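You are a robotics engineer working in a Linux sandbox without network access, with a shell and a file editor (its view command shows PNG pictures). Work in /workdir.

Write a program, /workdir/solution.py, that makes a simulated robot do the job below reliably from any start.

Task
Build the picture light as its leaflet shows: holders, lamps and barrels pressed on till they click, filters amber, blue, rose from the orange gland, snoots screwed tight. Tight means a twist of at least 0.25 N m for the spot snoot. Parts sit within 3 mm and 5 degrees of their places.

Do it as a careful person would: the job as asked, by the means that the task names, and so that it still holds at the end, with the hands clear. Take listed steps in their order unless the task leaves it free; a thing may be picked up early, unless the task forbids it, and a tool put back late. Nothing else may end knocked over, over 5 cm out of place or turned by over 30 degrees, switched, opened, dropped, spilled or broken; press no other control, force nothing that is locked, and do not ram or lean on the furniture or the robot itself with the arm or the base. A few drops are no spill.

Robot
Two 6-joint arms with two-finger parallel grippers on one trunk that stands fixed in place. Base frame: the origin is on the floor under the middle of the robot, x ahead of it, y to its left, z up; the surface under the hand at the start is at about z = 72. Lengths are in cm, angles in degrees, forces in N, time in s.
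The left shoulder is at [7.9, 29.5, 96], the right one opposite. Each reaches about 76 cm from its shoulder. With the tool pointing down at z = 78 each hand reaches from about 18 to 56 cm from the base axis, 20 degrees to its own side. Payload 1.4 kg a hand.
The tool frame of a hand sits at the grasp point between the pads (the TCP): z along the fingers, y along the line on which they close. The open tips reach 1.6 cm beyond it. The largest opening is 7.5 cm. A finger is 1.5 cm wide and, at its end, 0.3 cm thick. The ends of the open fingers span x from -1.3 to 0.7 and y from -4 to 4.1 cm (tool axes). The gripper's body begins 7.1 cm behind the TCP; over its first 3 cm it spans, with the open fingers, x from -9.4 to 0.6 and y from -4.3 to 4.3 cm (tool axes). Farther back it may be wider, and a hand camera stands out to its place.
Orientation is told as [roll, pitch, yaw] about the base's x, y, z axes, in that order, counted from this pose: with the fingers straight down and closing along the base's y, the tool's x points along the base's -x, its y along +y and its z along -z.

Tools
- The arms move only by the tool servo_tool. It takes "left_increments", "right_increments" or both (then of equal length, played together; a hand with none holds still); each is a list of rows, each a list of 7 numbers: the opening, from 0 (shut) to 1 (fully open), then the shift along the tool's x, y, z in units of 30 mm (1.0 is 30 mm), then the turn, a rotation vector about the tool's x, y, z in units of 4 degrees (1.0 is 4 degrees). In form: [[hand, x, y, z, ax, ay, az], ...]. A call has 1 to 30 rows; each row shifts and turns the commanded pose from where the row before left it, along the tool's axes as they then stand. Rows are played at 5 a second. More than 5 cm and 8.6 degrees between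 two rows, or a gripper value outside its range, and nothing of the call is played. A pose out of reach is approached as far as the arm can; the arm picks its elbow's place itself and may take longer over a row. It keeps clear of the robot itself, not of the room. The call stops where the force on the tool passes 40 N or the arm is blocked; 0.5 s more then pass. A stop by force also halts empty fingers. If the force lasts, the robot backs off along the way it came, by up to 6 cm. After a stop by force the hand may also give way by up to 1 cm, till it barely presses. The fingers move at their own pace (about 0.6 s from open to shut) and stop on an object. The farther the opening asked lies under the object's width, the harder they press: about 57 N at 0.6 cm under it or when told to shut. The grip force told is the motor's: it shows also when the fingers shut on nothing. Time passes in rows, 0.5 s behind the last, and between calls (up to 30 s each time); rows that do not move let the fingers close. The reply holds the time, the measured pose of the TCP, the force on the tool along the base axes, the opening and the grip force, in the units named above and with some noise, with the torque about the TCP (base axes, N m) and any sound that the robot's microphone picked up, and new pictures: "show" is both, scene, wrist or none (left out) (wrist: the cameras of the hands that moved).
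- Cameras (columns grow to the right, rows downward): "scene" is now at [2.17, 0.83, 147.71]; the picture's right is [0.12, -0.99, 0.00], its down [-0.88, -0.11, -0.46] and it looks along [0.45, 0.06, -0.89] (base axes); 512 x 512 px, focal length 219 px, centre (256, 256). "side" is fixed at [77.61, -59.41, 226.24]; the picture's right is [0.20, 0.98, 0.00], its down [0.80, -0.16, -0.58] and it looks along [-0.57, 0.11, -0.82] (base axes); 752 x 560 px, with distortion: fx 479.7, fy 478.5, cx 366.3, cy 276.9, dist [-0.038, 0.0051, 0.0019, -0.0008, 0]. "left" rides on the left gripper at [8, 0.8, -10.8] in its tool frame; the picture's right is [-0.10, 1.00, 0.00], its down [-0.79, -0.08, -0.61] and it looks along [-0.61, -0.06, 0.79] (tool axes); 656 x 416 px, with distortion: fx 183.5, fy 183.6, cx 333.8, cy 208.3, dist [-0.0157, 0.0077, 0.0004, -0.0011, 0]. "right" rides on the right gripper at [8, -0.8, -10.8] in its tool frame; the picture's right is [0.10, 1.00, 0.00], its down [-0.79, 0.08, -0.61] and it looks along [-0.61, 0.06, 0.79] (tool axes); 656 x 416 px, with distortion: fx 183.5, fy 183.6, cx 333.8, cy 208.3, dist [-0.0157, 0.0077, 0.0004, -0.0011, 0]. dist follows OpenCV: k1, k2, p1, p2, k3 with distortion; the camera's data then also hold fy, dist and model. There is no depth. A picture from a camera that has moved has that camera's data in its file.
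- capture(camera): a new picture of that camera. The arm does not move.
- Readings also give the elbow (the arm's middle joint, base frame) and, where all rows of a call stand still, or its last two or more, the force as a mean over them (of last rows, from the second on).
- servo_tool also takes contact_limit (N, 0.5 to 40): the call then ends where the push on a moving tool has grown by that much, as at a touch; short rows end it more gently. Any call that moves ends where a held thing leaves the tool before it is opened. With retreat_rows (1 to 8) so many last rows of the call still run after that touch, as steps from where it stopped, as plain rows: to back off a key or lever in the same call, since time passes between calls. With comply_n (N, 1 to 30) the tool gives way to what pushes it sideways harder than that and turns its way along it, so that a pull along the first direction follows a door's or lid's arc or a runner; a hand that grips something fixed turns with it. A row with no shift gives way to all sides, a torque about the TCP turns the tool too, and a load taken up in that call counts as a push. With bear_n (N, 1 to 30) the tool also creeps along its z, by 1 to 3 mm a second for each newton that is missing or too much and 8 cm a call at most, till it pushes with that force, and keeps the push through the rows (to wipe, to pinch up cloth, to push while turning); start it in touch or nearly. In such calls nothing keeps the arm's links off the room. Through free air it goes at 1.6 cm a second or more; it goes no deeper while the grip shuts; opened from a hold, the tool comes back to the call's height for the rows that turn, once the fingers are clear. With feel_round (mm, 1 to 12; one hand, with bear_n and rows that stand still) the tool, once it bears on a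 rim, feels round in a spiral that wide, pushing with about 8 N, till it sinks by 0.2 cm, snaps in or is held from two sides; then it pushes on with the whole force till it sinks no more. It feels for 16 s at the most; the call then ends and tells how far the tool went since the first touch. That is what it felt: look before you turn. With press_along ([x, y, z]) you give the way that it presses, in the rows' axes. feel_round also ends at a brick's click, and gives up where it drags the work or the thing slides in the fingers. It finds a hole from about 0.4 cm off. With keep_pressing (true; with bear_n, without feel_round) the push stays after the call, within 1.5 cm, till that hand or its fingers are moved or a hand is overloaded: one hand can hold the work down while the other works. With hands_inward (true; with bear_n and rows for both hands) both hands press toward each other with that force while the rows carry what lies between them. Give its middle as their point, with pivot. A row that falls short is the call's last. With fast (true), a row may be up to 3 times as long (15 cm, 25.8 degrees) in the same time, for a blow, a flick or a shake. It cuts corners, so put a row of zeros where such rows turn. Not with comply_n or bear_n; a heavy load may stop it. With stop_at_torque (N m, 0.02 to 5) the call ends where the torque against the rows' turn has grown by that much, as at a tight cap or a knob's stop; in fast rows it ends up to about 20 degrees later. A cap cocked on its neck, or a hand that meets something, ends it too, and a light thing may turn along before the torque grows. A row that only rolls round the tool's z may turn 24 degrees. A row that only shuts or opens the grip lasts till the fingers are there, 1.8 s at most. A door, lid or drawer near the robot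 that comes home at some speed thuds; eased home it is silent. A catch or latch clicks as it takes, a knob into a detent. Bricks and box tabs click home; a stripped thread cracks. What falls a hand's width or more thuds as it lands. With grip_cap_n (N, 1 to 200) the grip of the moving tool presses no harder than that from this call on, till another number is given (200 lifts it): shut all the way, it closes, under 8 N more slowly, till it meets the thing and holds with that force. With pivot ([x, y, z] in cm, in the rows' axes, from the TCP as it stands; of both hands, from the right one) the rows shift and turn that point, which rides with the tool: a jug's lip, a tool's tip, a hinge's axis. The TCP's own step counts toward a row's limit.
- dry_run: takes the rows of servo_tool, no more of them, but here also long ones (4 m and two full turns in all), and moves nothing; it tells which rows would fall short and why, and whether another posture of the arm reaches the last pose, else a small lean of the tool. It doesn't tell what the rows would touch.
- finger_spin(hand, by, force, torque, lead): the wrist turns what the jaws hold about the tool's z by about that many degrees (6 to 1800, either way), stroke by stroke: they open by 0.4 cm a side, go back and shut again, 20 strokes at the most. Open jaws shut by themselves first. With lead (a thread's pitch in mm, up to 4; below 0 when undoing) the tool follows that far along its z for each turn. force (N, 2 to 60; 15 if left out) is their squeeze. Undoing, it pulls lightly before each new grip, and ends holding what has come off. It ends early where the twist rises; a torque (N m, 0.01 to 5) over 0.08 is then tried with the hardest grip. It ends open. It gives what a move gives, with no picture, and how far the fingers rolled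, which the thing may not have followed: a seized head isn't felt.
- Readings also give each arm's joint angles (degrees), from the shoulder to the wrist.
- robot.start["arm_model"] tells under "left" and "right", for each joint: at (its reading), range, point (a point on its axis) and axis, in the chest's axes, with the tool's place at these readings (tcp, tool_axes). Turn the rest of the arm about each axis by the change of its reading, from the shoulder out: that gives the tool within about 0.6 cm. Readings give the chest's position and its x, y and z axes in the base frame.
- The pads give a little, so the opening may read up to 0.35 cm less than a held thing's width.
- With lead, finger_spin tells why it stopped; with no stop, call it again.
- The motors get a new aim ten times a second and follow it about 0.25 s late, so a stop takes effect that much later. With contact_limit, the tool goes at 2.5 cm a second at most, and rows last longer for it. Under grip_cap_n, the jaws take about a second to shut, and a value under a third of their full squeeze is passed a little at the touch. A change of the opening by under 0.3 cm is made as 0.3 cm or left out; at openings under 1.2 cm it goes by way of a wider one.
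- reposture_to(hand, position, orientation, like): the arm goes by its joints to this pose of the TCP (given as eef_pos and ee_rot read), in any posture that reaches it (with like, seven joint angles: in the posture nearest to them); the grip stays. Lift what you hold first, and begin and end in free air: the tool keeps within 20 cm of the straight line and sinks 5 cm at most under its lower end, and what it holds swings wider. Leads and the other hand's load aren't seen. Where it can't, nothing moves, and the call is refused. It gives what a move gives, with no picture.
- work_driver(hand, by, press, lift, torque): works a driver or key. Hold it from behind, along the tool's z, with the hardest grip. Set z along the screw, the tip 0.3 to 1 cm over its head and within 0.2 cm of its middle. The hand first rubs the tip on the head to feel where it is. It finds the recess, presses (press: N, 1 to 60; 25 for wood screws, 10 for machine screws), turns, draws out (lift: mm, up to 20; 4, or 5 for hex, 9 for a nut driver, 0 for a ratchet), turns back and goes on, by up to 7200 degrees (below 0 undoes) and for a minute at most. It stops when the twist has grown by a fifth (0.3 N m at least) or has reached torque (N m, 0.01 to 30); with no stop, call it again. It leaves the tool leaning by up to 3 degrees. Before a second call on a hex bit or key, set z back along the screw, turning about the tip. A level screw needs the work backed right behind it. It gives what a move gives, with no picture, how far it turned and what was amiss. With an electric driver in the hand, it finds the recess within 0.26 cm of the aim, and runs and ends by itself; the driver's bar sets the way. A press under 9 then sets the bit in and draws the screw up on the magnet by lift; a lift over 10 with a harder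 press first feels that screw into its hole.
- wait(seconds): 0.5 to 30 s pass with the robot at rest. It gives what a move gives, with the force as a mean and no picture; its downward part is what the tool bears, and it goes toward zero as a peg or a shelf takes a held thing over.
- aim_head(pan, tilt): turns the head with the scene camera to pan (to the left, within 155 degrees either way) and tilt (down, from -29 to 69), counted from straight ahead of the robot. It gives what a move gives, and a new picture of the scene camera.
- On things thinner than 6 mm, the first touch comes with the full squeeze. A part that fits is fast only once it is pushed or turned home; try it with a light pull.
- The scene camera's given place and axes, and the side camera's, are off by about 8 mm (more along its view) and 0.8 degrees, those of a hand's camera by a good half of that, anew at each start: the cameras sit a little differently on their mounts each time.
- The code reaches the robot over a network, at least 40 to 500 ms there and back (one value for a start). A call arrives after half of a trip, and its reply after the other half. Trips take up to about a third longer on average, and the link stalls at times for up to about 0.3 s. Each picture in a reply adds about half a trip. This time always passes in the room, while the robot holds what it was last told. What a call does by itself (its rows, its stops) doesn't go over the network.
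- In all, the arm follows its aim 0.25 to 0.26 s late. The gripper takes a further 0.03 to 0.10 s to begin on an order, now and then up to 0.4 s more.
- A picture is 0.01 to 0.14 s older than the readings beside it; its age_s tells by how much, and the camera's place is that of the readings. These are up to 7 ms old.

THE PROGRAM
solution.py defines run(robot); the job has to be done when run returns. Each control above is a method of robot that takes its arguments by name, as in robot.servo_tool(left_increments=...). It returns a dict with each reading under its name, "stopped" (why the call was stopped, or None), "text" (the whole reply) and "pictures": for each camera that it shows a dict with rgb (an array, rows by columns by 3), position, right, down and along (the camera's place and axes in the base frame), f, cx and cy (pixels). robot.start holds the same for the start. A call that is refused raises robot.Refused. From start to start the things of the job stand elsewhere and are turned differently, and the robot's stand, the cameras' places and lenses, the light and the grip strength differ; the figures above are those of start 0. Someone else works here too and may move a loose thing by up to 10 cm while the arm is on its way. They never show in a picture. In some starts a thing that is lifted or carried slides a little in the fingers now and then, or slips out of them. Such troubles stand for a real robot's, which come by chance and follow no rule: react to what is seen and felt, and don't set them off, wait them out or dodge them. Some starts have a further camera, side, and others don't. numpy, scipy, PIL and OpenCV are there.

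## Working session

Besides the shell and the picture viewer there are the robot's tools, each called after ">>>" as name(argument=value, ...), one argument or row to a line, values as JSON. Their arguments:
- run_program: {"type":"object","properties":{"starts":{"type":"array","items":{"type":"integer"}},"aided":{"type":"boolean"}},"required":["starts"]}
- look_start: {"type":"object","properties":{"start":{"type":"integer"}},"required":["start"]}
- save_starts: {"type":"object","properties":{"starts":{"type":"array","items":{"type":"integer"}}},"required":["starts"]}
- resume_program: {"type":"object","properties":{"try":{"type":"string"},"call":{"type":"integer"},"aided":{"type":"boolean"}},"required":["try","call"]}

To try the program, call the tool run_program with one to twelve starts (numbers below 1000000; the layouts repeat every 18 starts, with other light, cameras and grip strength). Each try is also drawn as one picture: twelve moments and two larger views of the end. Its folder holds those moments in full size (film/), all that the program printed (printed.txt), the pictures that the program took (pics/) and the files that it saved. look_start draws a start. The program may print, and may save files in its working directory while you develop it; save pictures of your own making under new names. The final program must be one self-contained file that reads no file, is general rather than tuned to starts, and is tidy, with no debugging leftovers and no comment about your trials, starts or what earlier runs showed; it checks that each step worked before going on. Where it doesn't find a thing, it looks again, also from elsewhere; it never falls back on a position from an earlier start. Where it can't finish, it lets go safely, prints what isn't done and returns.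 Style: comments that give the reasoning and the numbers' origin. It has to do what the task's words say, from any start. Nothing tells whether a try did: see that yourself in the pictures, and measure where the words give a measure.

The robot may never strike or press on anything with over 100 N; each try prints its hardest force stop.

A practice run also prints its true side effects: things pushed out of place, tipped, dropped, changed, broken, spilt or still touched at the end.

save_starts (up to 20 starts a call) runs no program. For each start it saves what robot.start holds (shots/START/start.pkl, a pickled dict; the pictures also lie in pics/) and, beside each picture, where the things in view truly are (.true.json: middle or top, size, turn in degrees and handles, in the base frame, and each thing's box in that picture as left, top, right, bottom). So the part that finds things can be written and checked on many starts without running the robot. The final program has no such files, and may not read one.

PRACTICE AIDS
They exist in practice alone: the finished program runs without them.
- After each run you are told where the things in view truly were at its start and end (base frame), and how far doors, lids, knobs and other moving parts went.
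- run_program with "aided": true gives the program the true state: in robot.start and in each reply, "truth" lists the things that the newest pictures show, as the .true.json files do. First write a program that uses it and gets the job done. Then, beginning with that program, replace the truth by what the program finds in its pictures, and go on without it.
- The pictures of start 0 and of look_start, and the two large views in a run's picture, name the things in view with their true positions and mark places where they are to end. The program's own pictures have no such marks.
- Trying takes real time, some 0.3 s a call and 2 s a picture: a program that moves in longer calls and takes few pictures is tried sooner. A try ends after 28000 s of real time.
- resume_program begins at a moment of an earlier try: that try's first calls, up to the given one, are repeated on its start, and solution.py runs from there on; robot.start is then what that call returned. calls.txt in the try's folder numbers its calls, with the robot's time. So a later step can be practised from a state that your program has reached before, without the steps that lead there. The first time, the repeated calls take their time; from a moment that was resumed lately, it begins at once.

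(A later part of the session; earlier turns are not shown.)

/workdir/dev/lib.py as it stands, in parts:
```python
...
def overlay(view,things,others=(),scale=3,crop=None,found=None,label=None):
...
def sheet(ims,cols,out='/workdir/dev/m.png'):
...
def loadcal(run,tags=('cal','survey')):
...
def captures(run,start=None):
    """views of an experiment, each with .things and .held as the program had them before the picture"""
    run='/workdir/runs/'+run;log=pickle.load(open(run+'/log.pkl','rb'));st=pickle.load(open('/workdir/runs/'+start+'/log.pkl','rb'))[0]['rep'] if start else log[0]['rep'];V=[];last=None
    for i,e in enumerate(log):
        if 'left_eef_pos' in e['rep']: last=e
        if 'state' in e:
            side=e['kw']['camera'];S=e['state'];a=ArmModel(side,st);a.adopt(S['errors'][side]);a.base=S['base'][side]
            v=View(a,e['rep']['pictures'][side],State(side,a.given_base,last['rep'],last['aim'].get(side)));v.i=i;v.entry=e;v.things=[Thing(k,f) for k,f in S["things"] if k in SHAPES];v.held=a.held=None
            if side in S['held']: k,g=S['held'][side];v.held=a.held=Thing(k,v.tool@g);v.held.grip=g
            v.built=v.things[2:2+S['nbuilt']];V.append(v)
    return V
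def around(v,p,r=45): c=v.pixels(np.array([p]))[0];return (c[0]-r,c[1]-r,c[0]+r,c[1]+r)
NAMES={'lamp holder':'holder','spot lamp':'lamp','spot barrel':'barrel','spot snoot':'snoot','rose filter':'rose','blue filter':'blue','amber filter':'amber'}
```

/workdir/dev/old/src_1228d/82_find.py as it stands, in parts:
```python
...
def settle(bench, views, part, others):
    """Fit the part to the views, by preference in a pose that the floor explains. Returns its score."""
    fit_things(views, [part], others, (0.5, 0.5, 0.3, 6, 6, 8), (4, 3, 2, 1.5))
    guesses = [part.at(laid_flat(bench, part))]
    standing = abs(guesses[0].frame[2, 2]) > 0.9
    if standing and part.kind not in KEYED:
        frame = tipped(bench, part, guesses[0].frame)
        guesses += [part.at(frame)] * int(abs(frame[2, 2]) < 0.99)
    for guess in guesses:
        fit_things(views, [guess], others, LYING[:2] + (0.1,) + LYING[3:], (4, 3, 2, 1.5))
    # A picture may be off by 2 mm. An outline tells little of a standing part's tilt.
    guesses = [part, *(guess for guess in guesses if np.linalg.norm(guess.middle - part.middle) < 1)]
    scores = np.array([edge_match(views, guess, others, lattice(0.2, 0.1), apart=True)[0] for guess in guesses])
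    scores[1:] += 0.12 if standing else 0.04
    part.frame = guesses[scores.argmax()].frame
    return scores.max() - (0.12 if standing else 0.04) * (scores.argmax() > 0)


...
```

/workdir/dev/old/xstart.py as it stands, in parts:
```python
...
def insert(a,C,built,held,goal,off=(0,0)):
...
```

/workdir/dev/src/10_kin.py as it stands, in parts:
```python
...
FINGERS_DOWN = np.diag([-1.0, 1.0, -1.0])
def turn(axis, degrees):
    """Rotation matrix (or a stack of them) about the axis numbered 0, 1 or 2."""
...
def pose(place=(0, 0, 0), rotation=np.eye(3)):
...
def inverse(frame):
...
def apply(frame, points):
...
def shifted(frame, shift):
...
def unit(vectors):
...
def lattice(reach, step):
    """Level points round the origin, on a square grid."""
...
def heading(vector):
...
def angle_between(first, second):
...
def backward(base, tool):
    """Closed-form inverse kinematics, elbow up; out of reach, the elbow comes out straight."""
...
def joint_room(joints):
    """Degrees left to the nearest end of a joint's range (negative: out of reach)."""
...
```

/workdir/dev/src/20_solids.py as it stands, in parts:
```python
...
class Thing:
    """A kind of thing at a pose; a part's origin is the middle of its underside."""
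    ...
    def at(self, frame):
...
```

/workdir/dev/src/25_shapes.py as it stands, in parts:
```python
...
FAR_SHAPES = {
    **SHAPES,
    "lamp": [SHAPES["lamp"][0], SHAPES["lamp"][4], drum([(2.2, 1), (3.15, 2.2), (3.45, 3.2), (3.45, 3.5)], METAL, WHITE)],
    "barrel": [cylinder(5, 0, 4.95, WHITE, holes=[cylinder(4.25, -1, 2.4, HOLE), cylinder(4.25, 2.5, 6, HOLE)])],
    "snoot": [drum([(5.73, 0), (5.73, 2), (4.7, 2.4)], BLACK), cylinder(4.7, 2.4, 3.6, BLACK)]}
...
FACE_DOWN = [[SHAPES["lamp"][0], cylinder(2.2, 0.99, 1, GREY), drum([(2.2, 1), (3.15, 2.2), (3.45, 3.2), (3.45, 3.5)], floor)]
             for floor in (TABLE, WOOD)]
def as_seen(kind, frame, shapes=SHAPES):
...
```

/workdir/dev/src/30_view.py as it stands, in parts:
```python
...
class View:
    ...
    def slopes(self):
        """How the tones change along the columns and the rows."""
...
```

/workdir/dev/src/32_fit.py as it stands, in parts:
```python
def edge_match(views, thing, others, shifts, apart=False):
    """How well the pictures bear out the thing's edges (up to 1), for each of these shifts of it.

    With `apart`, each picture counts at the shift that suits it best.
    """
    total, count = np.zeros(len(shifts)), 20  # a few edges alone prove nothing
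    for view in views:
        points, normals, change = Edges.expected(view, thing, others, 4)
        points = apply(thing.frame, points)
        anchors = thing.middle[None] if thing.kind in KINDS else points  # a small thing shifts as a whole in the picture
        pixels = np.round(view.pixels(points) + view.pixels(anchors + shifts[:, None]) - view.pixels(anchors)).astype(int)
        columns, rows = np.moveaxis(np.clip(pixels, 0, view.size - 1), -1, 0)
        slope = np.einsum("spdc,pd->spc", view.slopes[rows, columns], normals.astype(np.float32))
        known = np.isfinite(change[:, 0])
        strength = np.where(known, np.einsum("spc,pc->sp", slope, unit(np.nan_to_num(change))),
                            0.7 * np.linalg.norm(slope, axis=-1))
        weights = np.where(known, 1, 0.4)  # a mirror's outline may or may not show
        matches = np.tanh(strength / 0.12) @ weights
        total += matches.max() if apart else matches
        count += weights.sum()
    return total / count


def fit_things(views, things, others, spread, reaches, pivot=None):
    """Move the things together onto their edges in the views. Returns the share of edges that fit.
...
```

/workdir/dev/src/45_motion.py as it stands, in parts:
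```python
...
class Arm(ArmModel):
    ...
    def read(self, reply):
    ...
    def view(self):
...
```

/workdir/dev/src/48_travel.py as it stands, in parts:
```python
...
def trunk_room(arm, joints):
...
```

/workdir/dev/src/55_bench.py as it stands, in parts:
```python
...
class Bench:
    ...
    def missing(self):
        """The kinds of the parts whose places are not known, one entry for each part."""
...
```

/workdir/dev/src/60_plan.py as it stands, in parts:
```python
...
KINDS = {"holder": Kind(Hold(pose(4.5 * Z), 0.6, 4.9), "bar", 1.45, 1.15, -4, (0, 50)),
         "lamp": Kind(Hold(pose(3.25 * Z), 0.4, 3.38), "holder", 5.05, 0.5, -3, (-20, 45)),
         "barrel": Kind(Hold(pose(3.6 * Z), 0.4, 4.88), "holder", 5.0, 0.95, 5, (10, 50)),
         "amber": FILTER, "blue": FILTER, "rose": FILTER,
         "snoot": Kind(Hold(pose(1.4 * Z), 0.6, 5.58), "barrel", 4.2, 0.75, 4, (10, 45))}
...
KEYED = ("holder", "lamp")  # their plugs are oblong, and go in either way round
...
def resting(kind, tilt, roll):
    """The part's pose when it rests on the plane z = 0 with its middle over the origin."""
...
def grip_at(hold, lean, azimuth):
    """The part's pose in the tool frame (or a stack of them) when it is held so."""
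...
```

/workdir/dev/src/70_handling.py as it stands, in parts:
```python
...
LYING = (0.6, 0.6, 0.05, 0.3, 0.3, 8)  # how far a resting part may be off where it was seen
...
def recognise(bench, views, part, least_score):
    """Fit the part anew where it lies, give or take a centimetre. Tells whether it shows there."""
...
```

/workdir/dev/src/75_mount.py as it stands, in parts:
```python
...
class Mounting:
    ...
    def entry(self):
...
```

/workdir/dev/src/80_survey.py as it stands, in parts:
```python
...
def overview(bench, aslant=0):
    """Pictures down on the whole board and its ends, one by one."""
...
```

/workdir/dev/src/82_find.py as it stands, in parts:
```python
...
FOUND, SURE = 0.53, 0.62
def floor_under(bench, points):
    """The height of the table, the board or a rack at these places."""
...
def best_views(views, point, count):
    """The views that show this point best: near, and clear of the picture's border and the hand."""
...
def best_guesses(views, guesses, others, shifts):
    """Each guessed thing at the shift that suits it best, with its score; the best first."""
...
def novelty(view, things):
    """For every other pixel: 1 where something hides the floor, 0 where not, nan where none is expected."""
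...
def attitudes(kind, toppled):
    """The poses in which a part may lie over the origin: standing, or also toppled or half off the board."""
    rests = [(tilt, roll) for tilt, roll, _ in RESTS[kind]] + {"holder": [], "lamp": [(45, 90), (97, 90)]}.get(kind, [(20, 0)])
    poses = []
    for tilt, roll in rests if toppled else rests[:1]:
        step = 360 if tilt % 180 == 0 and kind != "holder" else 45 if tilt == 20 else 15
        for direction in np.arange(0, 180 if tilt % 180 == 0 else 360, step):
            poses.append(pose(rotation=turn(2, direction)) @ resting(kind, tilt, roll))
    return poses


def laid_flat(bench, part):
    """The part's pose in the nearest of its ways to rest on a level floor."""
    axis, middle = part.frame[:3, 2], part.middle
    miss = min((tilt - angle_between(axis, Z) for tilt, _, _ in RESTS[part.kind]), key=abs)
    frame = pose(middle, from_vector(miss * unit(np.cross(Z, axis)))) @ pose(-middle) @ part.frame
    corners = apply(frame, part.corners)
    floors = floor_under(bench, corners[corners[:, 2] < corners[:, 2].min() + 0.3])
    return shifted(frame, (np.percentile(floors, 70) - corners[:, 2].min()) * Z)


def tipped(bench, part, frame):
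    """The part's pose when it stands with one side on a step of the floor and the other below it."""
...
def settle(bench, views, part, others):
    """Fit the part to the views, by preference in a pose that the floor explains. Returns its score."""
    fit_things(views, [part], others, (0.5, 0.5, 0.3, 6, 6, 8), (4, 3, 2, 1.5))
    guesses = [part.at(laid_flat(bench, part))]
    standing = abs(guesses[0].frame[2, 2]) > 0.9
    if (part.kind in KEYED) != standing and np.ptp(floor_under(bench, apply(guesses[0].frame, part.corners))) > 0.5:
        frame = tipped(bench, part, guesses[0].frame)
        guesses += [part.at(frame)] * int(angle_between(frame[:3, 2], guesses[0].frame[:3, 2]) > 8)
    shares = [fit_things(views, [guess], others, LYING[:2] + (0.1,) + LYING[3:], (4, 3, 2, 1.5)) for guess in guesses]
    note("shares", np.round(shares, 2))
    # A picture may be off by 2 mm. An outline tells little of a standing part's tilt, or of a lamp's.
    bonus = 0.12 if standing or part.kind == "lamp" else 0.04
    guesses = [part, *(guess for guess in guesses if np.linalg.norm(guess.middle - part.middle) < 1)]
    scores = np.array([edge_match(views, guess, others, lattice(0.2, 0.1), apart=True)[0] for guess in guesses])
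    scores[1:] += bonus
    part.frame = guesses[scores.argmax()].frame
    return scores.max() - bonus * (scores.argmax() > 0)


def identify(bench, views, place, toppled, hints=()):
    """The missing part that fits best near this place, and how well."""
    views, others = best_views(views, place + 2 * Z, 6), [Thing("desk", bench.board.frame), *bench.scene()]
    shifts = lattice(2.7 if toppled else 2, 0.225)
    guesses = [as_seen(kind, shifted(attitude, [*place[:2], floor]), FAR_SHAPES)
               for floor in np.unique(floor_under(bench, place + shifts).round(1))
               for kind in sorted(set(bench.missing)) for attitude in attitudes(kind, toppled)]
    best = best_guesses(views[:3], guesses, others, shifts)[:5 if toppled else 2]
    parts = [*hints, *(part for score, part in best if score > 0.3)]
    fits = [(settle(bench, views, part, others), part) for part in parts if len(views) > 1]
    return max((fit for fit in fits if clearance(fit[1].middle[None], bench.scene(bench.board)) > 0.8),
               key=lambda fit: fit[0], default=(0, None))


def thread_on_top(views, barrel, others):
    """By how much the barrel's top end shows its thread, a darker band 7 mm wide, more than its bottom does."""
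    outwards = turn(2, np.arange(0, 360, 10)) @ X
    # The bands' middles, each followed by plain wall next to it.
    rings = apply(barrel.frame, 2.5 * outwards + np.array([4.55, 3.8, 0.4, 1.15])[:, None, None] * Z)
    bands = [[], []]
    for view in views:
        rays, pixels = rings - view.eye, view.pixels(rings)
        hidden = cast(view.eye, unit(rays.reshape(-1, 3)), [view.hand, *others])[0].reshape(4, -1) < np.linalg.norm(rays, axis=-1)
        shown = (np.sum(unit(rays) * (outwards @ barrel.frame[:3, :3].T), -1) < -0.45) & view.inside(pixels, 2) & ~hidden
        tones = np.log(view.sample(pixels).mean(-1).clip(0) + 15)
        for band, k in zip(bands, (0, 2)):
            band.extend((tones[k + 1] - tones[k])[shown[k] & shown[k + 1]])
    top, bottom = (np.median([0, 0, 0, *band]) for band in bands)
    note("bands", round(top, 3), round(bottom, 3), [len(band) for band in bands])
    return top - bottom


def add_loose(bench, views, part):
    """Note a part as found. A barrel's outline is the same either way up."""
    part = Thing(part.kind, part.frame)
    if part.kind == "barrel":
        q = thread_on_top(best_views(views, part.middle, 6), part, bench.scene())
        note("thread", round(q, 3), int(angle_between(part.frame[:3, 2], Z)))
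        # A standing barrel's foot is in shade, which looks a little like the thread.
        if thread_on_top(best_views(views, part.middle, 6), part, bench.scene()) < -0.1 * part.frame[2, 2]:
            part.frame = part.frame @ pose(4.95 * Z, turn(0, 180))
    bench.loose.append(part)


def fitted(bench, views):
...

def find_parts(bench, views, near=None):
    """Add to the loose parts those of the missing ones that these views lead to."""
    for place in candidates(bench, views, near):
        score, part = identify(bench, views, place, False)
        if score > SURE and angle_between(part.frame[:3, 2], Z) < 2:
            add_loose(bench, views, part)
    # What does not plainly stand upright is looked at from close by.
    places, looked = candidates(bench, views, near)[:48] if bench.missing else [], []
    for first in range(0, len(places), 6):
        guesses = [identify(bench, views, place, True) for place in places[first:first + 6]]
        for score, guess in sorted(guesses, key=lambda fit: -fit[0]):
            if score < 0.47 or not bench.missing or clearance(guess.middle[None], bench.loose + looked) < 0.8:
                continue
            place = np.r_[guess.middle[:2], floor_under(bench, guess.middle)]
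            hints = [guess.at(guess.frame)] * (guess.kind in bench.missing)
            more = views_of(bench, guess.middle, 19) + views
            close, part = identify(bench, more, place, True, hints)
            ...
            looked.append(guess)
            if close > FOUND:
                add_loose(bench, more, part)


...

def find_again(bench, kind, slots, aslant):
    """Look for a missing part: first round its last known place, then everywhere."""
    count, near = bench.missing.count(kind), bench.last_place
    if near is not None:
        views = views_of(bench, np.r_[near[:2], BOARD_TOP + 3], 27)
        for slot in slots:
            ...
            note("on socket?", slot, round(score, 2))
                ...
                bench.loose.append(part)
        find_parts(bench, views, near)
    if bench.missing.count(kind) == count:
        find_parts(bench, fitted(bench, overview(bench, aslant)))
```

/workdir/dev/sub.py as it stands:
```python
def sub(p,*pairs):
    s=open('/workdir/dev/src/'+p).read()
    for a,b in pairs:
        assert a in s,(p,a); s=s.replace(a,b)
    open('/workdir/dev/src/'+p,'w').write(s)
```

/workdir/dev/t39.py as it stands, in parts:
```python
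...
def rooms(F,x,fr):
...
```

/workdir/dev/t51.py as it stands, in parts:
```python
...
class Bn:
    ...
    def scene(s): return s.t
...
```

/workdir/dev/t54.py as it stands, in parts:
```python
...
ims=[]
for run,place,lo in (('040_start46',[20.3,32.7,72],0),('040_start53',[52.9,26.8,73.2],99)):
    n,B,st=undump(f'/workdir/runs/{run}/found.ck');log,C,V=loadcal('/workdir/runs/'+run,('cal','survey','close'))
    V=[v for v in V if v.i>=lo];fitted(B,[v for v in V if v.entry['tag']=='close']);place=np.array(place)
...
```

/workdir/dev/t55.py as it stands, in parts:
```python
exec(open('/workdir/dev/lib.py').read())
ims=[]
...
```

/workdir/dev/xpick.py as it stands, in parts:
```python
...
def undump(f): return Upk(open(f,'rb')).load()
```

View /workdir/dev/m.png

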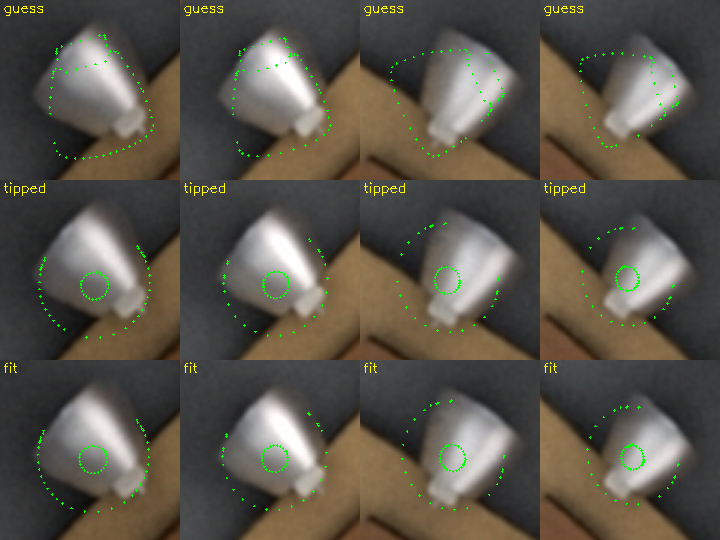

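```bash
cd /workdir; cat > /tmp/e1.py <<'E'
import sys;sys.path.insert(0,'/workdir/dev')
from sub import sub
sub('32_fit.py',
('''        slope = np.einsum("spdc,pd->spc", view.slopes[rows, columns], normals.astype(np.float32))
        known = np.isfinite(change[:, 0])
        strength = np.where(known, np.einsum("spc,pc->sp", slope, unit(np.nan_to_num(change))),
                            0.7 * np.linalg.norm(slope, axis=-1))
        weights = np.where(known, 1, 0.4)  # a mirror's outline may or may not show
        matches = np.tanh(strength / 0.12) @ weights
''','''        slopes, known = view.slopes[rows, columns], np.isfinite(change[:, 0])
        strength = np.einsum("spdc,pdc->sp", slopes, np.float32(normals[..., None] * unit(np.nan_to_num(change))[:, None]))
        # A mirror's outline may or may not show, and in any colour; but it must run the right way.
        across, along = (np.linalg.norm(np.einsum("spdc,pd->spc", slopes[:, ~known], np.float32(way[~known])), axis=-1)
                         for way in (normals, normals[:, ::-1] * [1, -1]))
        strength[:, ~known] = KA * across - KB * along
        weights = np.where(known, 1, KW)
        matches = np.tanh(strength / 0.12) @ weights
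'''))
E
python3 /tmp/e1.py; cat > dev/t56.py <<'E'
exec(open('/workdir/dev/lib.py').read())
np.set_printoptions(precision=2,suppress=True,linewidth=200)
D=[]
for run in ('040_start46','040_start50','033_start37','033_start39'):
    n,B,st=undump(f'/workdir/runs/{run}/found.ck');log,C,V=loadcal('/workdir/runs/'+run,('cal','survey','close'));KA,KB,KW=.7,0,.4
    fitted(B,[v for v in V if v.entry['tag']=='close'])
    T={tuple(np.round(t['centre'])):t for e in log[:n] for t in e['rep'].get('truth',[]) if t['name']=='spot lamp'}
    for t in sorted(T.values(),key=lambda t:-(t['tilt'] or 0))[:1]:
        c=np.array(t['centre']);place=np.r_[c[:2],floor_under(B,c)];me=[p for p in B.loose if np.linalg.norm(p.middle-c)<1.5]
        D.append((run,t,place,best_views(V,place+2*Z,6),[Thing("desk", B.board.frame), *B.scene(*me)],me))
for KA,KB,KW in ((.7,0,.4),(1,1,.4),(1.5,3,.4),(2,4,.6)):
  print(KA,KB,KW)
  for run,t,place,views,others,me in D:
    guesses = [as_seen('lamp', shifted(a, place), FAR_SHAPES) for a in attitudes('lamp', True) if a[2,2]>-.5]
    o=[]
    for s,p in best_guesses(views[:3], guesses, others, lattice(2.7,.225))[:6]:
        fit_things(views,[p],others,(0.5, 0.5, 0.3, 6, 6, 8), (4, 3, 2, 1.5))
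        o.append('%.2f>%.2f t%d h%d'%(s,edge_match(views,p,others,lattice(.2,.1),apart=True)[0],angle_between(p.frame[:3,2],Z),heading(p.frame[:3,2])))
    print(' ',run[-2:],t['tilt'],[round(heading(p.frame[:3,2])) for p in me],' | '.join(o))
E
OMP_NUM_THREADS=1 python3 dev/t56.py
```

```text
0.7 0 0.4
  46 97 [] 0.55>0.56 t90 h-30 | 0.52>0.56 t85 h-40 | 0.51>0.56 t85 h-16 | 0.50>0.54 t88 h-55 | 0.48>0.54 t95 h51 | 0.48>0.53 t72 h-68
  50 68 [] 0.47>0.62 t67 h97 | 0.45>0.65 t68 h98 | 0.42>0.36 t68 h-59 | 0.42>0.44 t104 h-14 | 0.39>0.33 t65 h-29 | 0.39>0.29 t96 h8
  37 68 [96] 0.52>0.66 t72 h93 | 0.43>0.65 t69 h95 | 0.41>0.48 t102 h1 | 0.38>0.49 t67 h24 | 0.38>0.40 t97 h-49 | 0.37>0.53 t105 h-15
  39 68 [-78] 0.53>0.60 t69 h-77 | 0.51>0.60 t72 h-79 | 0.39>0.38 t94 h-93 | 0.38>0.52 t66 h-67 | 0.35>0.33 t61 h-11 | 0.35>0.45 t91 h-78
1 1 0.4
  46 97 [] 0.43>0.37 t90 h-30 | 0.42>0.45 t64 h43 | 0.41>0.49 t72 h-68 | 0.40>0.46 t68 h25 | 0.39>0.31 t85 h-40 | 0.38>0.42 t60 h-28
  50 68 [] 0.39>0.58 t67 h97 | 0.38>0.59 t68 h98 | 0.33>0.28 t68 h-59 | 0.30>0.30 t49 h-44 | 0.30>0.32 t104 h-14 | 0.30>0.21 t42 h8
  37 68 [96] 0.45>0.61 t72 h93 | 0.38>0.59 t69 h95 | 0.32>0.36 t97 h-8 | 0.29>0.42 t106 h-20 | 0.28>0.30 t97 h-49 | 0.27>0.36 t67 h24
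  39 68 [-78] 0.46>0.54 t69 h-77 | 0.44>0.53 t72 h-79 | 0.33>0.44 t66 h-67 | 0.29>0.23 t49 h-161 | 0.28>0.18 t51 h115 | 0.28>0.24 t42 h-157
1.5 3 0.4
  46 97 [] 0.36>0.38 t64 h43 | 0.33>0.30 t47 h-63 | 0.33>0.37 t68 h25 | 0.33>0.26 t57 h139 | 0.31>0.33 t47 h41 | 0.31>0.28 t51 h-139
  50 68 [] 0.28>0.52 t68 h98 | 0.28>0.43 t67 h-127 | 0.27>0.55 t67 h97 | 0.26>0.48 t46 h-155 | 0.24>0.48 t47 h-164 | 0.23>0.49 t36 h-128
  37 68 [96] 0.38>0.53 t72 h93 | 0.30>0.49 t69 h95 | 0.22>0.23 t97 h-8 | 0.19>0.22 t47 h-69 | 0.19>0.17 t3 h-19 | 0.19>0.21 t48 h-104
  39 68 [-78] 0.38>0.46 t69 h-77 | 0.38>0.45 t72 h-79 | 0.27>0.19 t49 h-161 | 0.26>0.17 t43 h148 | 0.25>0.20 t42 h-157 | 0.25>0.20 t42 h172
2 4 0.6
  46 97 [] 0.35>0.36 t64 h43 | 0.33>0.30 t47 h-63 | 0.32>0.35 t68 h25 | 0.31>0.23 t57 h139 | 0.30>0.22 t4 h5 | 0.28>0.25 t51 h-139
  50 68 [] 0.28>0.49 t68 h98 | 0.28>0.41 t67 h-127 | 0.25>0.53 t67 h97 | 0.24>0.45 t46 h-155 | 0.22>0.49 t36 h-128 | 0.22>0.16 t45 h-38
  37 68 [96] 0.36>0.51 t72 h93 | 0.29>0.46 t69 h95 | 0.18>0.20 t47 h-69 | 0.17>0.15 t3 h-19 | 0.17>0.25 t55 h-149 | 0.17>0.29 t60 h-132
  39 68 [-78] 0.34>0.44 t72 h-79 | 0.34>0.44 t69 h-77 | 0.25>0.16 t49 h-161 | 0.23>0.18 t42 h172 | 0.23>0.15 t43 h148 | 0.22>0.16 t42 h-157
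```

```bash
cd /workdir; cat > dev/t57.py <<'E'
exec(open('/workdir/dev/lib.py').read())
np.set_printoptions(precision=2,suppress=True,linewidth=200);KA,KB,KW=.7,0,.4
run='040_start46';n,B,st=undump(f'/workdir/runs/{run}/found.ck');log,C,V=loadcal('/workdir/runs/'+run,('cal','survey','close'))
fitted(B,[v for v in V if v.entry['tag']=='close']);place=np.array([20.1,32.8,72])
views, others = best_views(V, place + 2 * Z, 6), [Thing("desk", B.board.frame), *B.scene()]
ims=[]
for roll in (90,0):
  guesses = [Thing('lamp', shifted(pose(rotation=turn(2,h))@resting('lamp',97,roll), place)) for h in range(75,200,5)]
  s,p=best_guesses(views[:3], guesses, others, lattice(.6,.1))[0];fit_things(views,[p],others,(0.5, 0.5, 0.1, 2, 2, 8), (3, 2, 1.5))
  print(s,p.middle,angle_between(p.frame[:3,2],Z).round(1),heading(p.frame[:3,2]).round(),edge_match(views,p,others,lattice(.2,.1),apart=True)[0].round(2))
  for v in views[0:2]+views[4:6]: ims.append(overlay(v,[p],others,3,around(v,p.middle,34)))
th=[Thing("desk", B.board.frame), *B.scene(B.table)]
for v in views[0:2]+views[4:6]:
    N=cv2.resize(np.nan_to_num(novelty(v,th),nan=.3),None,fx=6,fy=6,interpolation=cv2.INTER_NEAREST);x0,y0,x1,y1=[3*int(c) for c in around(v,p.middle,34)]
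    ims.append(np.uint8(255*N[y0:y1,x0:x1,None].repeat(3,2)))
sheet(ims,4)
E
OMP_NUM_THREADS=1 python3 dev/t57.py
```

```text
0.5074922414465601 [20.38 32.6  73.91] 96.3 -172.0 0.56
0.5630410384550607 [20.4  33.14 74.02] 97.1 -179.0 0.61
```

View /workdir/dev/m.png

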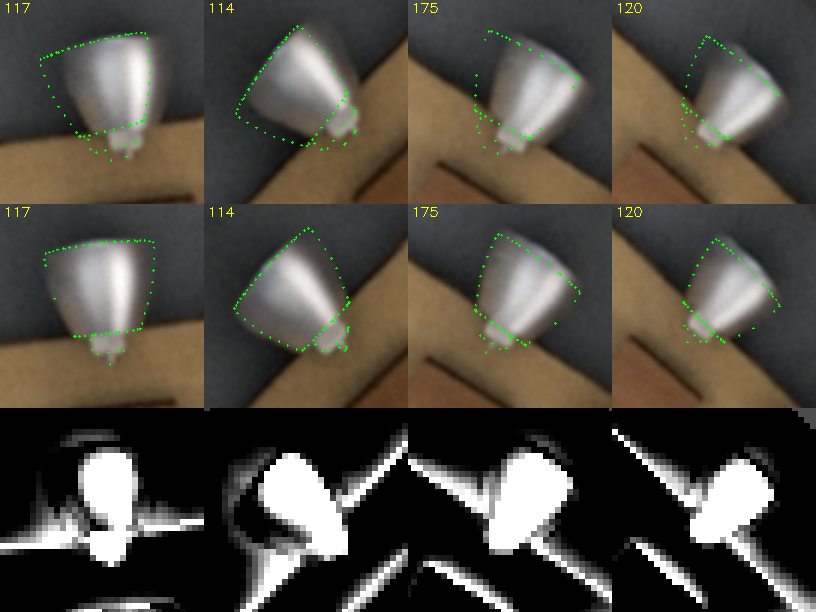

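```bash
cd /workdir; sed -i 's/"lamp": \[(45, 90), (97, 90)\]/"lamp": [(45, 90), (97, 90), (97, 0)]/' dev/src/82_find.py; sed -i 's/for KA,KB,KW in .*/for KA,KB,KW in ((.7,0,.4),(1,.5,.4),(1.3,1,.4),(1.5,1.5,.4)):/; s/\[:6\]:/[:5]:/' dev/t56.py; OMP_NUM_THREADS=1 python3 dev/t56.py
```

```text
0.7 0 0.4
  46 97 [] 0.59>0.57 t91 h-40 | 0.58>0.54 t88 h-33 | 0.55>0.56 t90 h-30 | 0.53>0.55 t91 h-169 | 0.52>0.58 t93 h-54
  50 68 [] 0.47>0.62 t67 h97 | 0.45>0.65 t68 h98 | 0.42>0.36 t68 h-59 | 0.42>0.44 t104 h-14 | 0.41>0.47 t94 h-55
  37 68 [96] 0.52>0.66 t72 h93 | 0.43>0.65 t69 h95 | 0.41>0.48 t102 h1 | 0.39>0.45 t98 h-2 | 0.38>0.49 t67 h24
  39 68 [-78] 0.53>0.60 t69 h-77 | 0.51>0.60 t72 h-79 | 0.39>0.38 t94 h-93 | 0.38>0.52 t66 h-67 | 0.38>0.42 t94 h-87
1 0.5 0.4
  46 97 [] 0.57>0.50 t91 h-40 | 0.56>0.46 t88 h-33 | 0.52>0.50 t90 h-30 | 0.49>0.56 t96 h-179 | 0.48>0.54 t98 h46
  50 68 [] 0.45>0.61 t67 h97 | 0.44>0.64 t68 h98 | 0.40>0.34 t68 h-59 | 0.39>0.41 t104 h-14 | 0.38>0.35 t49 h-44
  37 68 [96] 0.51>0.66 t72 h93 | 0.43>0.64 t69 h95 | 0.38>0.44 t102 h1 | 0.37>0.42 t98 h-2 | 0.35>0.37 t97 h-49
  39 68 [-78] 0.51>0.60 t69 h-77 | 0.49>0.59 t72 h-79 | 0.37>0.50 t66 h-67 | 0.36>0.36 t94 h-93 | 0.35>0.41 t94 h-87
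1.3 1 0.4
  46 97 [] 0.54>0.47 t90 h-47 | 0.53>0.37 t88 h-33 | 0.50>0.44 t90 h-30 | 0.45>0.50 t96 h-179 | 0.45>0.50 t98 h46
  50 68 [] 0.44>0.61 t67 h97 | 0.43>0.62 t68 h98 | 0.38>0.32 t68 h-59 | 0.36>0.34 t49 h-44 | 0.36>0.38 t104 h-14
  37 68 [96] 0.49>0.65 t72 h93 | 0.42>0.63 t69 h95 | 0.36>0.42 t97 h-8 | 0.35>0.39 t98 h-2 | 0.33>0.47 t106 h-20
  39 68 [-78] 0.50>0.59 t69 h-77 | 0.48>0.59 t72 h-79 | 0.36>0.49 t66 h-67 | 0.33>0.34 t94 h-93 | 0.33>0.39 t94 h-87
1.5 1.5 0.4
  46 97 [] 0.49>0.29 t88 h-33 | 0.49>0.38 t90 h-47 | 0.45>0.38 t90 h-30 | 0.44>0.46 t64 h43 | 0.42>0.51 t72 h-68
  50 68 [] 0.41>0.60 t67 h97 | 0.40>0.60 t68 h98 | 0.35>0.30 t68 h-59 | 0.33>0.32 t49 h-44 | 0.32>0.35 t104 h-14
  37 68 [96] 0.47>0.64 t72 h93 | 0.40>0.61 t69 h95 | 0.33>0.38 t97 h-8 | 0.32>0.36 t98 h-2 | 0.31>0.43 t106 h-20
  39 68 [-78] 0.47>0.58 t69 h-77 | 0.46>0.56 t72 h-79 | 0.34>0.47 t66 h-67 | 0.30>0.32 t91 h-93 | 0.30>0.37 t96 h-89
```

```bash
cd /workdir; cat > /tmp/e1.py <<'E'
import sys;sys.path.insert(0,'/workdir/dev')
from sub import sub
sub('32_fit.py',('KA * across - KB * along','across - 0.5 * along'),('1, KW)','1, 0.4)'))
sub('82_find.py',
('''    if (part.kind in KEYED) != standing and np.ptp(floor_under(bench, apply(guesses[0].frame, part.corners))) > 0.5:
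        frame = tipped(bench, part, guesses[0].frame)
        guesses += [part.at(frame)] * int(angle_between(frame[:3, 2], guesses[0].frame[:3, 2]) > 8)
    shares = [fit_things(views, [guess], others, LYING[:2] + (0.1,) + LYING[3:], (4, 3, 2, 1.5)) for guess in guesses]
    note("shares", np.round(shares, 2))
    # A picture may be off by 2 mm. An outline tells little of a standing part's tilt, or of a lamp's.
    bonus = 0.12 if standing or part.kind == "lamp" else 0.04
''','''    if standing and part.kind not in KEYED:
        frame = tipped(bench, part, guesses[0].frame)
        guesses += [part.at(frame)] * int(abs(frame[2, 2]) < 0.99)
    sharp = [fit_things(views, [guess], others, LYING[:2] + (0.1,) + LYING[3:], (4, 3, 2, 1.5)) for guess in guesses]
    if part.solids in FACE_DOWN and sharp[0] < 0.7:
        return 0  # a highlight is as bright and round, but blurred
    # A picture may be off by 2 mm. An outline tells little of a standing part's tilt.
    bonus = 0.12 if standing else 0.04
'''),
('''"lamp": [(45, 90), (97, 90), (97, 0)]''','''"lamp": [(45, 90), (90, 90), (97, 0)]'''),
('''def laid_flat(''','''def borne(bench, part, shifts):
    """Those of the shifts at which a lying part has both its ends on the floor."""
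    if part.kind != "lamp" or abs(part.frame[2, 2]) > 0.9:
        return shifts
    corners = apply(part.frame, part.corners)
    ends = np.array([min(corners[end], key=lambda corner: corner[2]) for end in (part.corners[:, 2] < 0.9, part.corners[:, 2] > 3)])
    points = ends[:, None] + shifts
    return shifts[np.all(np.abs(points[..., 2] - floor_under(bench, points)) < 0.5, 0)]


def laid_flat('''),
('''    """Those of the shifts at which a lying part has both its ends on the floor."""''','''    """Those of the shifts at which the part could rest. A lying lamp shows so faintly that it needs this check."""'''),
('''    best = best_guesses(views[:3], guesses, others, shifts)[:5 if toppled else 2]
''','''    searches = [(guess, borne(bench, guess, shifts)) for guess in guesses]
    best = sorted((best_guesses(views[:3], [guess], others, own)[0] for guess, own in searches if len(own)),
                  key=lambda fit: -fit[0])[:6 if toppled else 2]
'''),
('''    note("bands", round(top, 3), round(bottom, 3), [len(band) for band in bands])
''',''),
('''    """Note a part as found. A barrel's outline is the same either way up."""
    part = Thing(part.kind, part.frame)
    if part.kind == "barrel":
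        q = thread_on_top(best_views(views, part.middle, 6), part, bench.scene())
        note("thread", round(q, 3), int(angle_between(part.frame[:3, 2], Z)))
        # A standing barrel's foot is in shade, which looks a little like the thread.
        if thread_on_top(best_views(views, part.middle, 6), part, bench.scene()) < -0.1 * part.frame[2, 2]:
            part.frame = part.frame @ pose(4.95 * Z, turn(0, 180))
    bench.loose.append(part)
''','''    """Note a part as found. A barrel's outline is the same either way up; one that stands is taken to stand right."""
    part = Thing(part.kind, part.frame)
    if part.kind == "barrel":
        lying = abs(part.frame[2, 2]) < 0.7
        if (thread_on_top(best_views(views, part.middle, 6), part, bench.scene()) if lying else part.frame[2, 2]) < 0:
            part.frame = part.frame @ pose(4.95 * Z, turn(0, 180))
    bench.loose.append(part)
'''),
('''def find_parts(bench, views, near=None):''','''def find_parts(bench, views, near=None, least_score=FOUND):'''),
('''if score < 0.47 or''','''if score < least_score - 0.08 or'''),
('''            if close > FOUND:''','''            if close > least_score:'''),
('''def find_again(bench, kind, slots, aslant):
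    """Look for a missing part: first round its last known place, then everywhere."""
    count, near = bench.missing.count(kind), bench.last_place
''','''def find_again(bench, kind, slots, failures):
    """Look for a missing part: first round its last known place, then everywhere.

    After each failure it looks from another side, and goes by a fainter likeness.
    """
    count, near, least_score = bench.missing.count(kind), bench.last_place, FOUND - 0.025 * min(failures, 4)
'''),
('''        find_parts(bench, views, near)
    if bench.missing.count(kind) == count:
        find_parts(bench, fitted(bench, overview(bench, aslant)))''','''        find_parts(bench, views, near, least_score)
    if bench.missing.count(kind) == count:
        find_parts(bench, fitted(bench, overview(bench, (0, 40, -40)[failures % 3])), None, least_score)'''))
E
python3 /tmp/e1.py; export OMP_NUM_THREADS=1; cat > dev/t54.py <<'E'
exec(open('/workdir/dev/lib.py').read())
np.set_printoptions(precision=1,suppress=True,linewidth=200)
note=lambda *a:print('  ',*a)
for run,place,lo in (('040_start46',[19.6,33.3,72],0),('040_start53',[52.1,27,73.2],99)):
    n,B,st=undump(f'/workdir/runs/{run}/found.ck');log,C,V=loadcal('/workdir/runs/'+run,('cal','survey','close'))
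    V=[v for v in V if v.i>=lo];fitted(B,[v for v in V if v.entry['tag']=='close']);place=np.array(place)
    for W in (V,[v for v in V if v.entry['tag']!='close']):
        s,p=identify(B,W,place,True);print(s,p and (p.middle,angle_between(p.frame[:3,2],Z),heading(p.frame[:3,2])))
        if p: recognise(B,best_views(W,p.middle,1),Thing('lamp',p.frame),.4)
E
python3 dev/t54.py
```

```text
0.5504984385994763 (array([20.2, 33.1, 74.2]), np.float64(96.15516777239776), np.float64(-179.16618093287363))
   seen 1 0.36 [-0.  0.  0.] [ 0. -0. -1.]
0.5475133751501287 (array([20.1, 32.8, 74.2]), np.float64(91.7456463385514), np.float64(-160.5767876159164))
   seen 1 0.33 [-0.2  0.1  0. ] [-0.  -0.   3.3]
0.7865579140972605 (array([52. , 27.4, 74.9]), np.float64(179.98643408019487), np.float64(141.795973323765))
   seen 1 0.64 [ 0.  0. -0.] [ 0. -0. -0.]
0 None
```

```bash
cd /workdir; cat > dev/t58.py <<'E'
exec(open('/workdir/dev/lib.py').read())
np.set_printoptions(precision=0,suppress=True,linewidth=200)
n,B,st=undump('/workdir/runs/040_start48/found.ck');arm,other=B.arms
hold=KINDS['lamp'].hold;spins=pose(rotation=turn(0,180)@turn(2,np.arange(0,360,10)))
R=[]
for z in (88,92,96,100,104):
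  for x in (30,38,46):
   for y in (-8,0):
    for h in (-40,-60,-80,-100):
      for lean in (80,95):
        F=pose([x,y,z],turn(2,h)@turn(1,-lean)@FINGERS_DOWN);rooms=[]
        for L in (-25,0,25,50):
            J=backward(arm.base,F@spins@inverse(grip_at(hold,L,0)));r=np.minimum(joint_room(J),5*trunk_room(arm,J));rooms.append(r.max())
        if min(rooms)<3: continue
        leans,yaws=(g.ravel() for g in np.meshgrid(np.arange(30,91,10),np.arange(-130,131,10)))
        axes=turn(2,yaws)@turn(1,-leans)@FINGERS_DOWN;sight=other.given_mount[:3,3]+16*turn(1,-16)@Z
        T=pose(F[:3,3]-axes@sight,axes);J=backward(other.base,T);ok=(joint_room(J)>3)&(trunk_room(other,J)>1)
        off=angle_between((T@other.given_mount)[:,:3,3]-F[:3,3],F[:3,2]);off[~ok]=99;k=off.argmin()
        R.append((z,off[k],x,y,h,lean,leans[k],yaws[k],T[k,2,3],*rooms))
R=np.array(R)
for z in np.unique(R[:,0]):
    r=R[R[:,0]==z];r=r[np.argsort(r[:,1]-.5*np.minimum(r[:,-4:].min(1),12))];print(r[:4])
E
OMP_NUM_THREADS=1 python3 dev/t58.py
```

```text
[[  88.   14.   30.   -8. -100.   80.   70.   80.   93.   33.    9.   21.   14.]
 [  88.   17.   38.    0.  -80.   80.   70.   90.   93.   34.   15.   16.   11.]
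 [  88.   17.   46.    0.  -80.   80.   70.   90.   93.   38.   11.   20.   16.]
 [  88.   24.   38.   -8.  -80.   80.   60.  100.   94.   42.   24.   13.   13.]]
[[  92.   14.   30.   -8. -100.   80.   70.   80.   97.   34.    9.   22.   16.]
 [  92.   17.   38.    0.  -80.   80.   70.   90.   97.   34.   16.   17.   13.]
 [  92.   17.   46.    0.  -80.   80.   70.   90.   97.   40.   10.   26.   23.]
 [  92.   24.   38.   -8.  -80.   80.   60.  100.   98.   42.   27.   21.   17.]]
[[  96.   11.   30.    0.  -80.   80.   80.   90.  100.   23.   16.    7.    7.]
 [  96.   13.   46.   -8.  -80.   95.   60.   90.  102.   43.    9.    8.   10.]
 [  96.   14.   30.   -8. -100.   80.   70.   80.  101.   33.    9.   24.   16.]
 [  96.   17.   38.    0.  -80.   80.   70.   90.  101.   31.   16.   18.   13.]]
[[100.   9.  46.   0. -80.  95.  60. 100. 106.  34.   7.  10.  11.]
 [100.   9.  38.   0. -80.  95.  60. 100. 106.  23.   4.   5.   9.]
 [100.   9.  30.  -8. -80.  95.  60. 100. 106.  27.   8.   4.   8.]
 [100.  13.  46.  -8. -80.  95.  60.  90. 106.  44.  16.  10.  10.]]
[[ 104.    1.   30.   -8. -100.   95.   70.   80.  109.   22.    6.   10.   13.]
 [ 104.    9.   38.    0.  -80.   95.   60.  100.  110.   23.   12.   10.   11.]
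 [ 104.   10.   46.    0.  -80.   95.   70.   90.  109.   32.    9.   14.   15.]
 [ 104.   13.   38.   -8.  -80.   95.   60.   90.  110.   32.   21.   13.   15.]]
```

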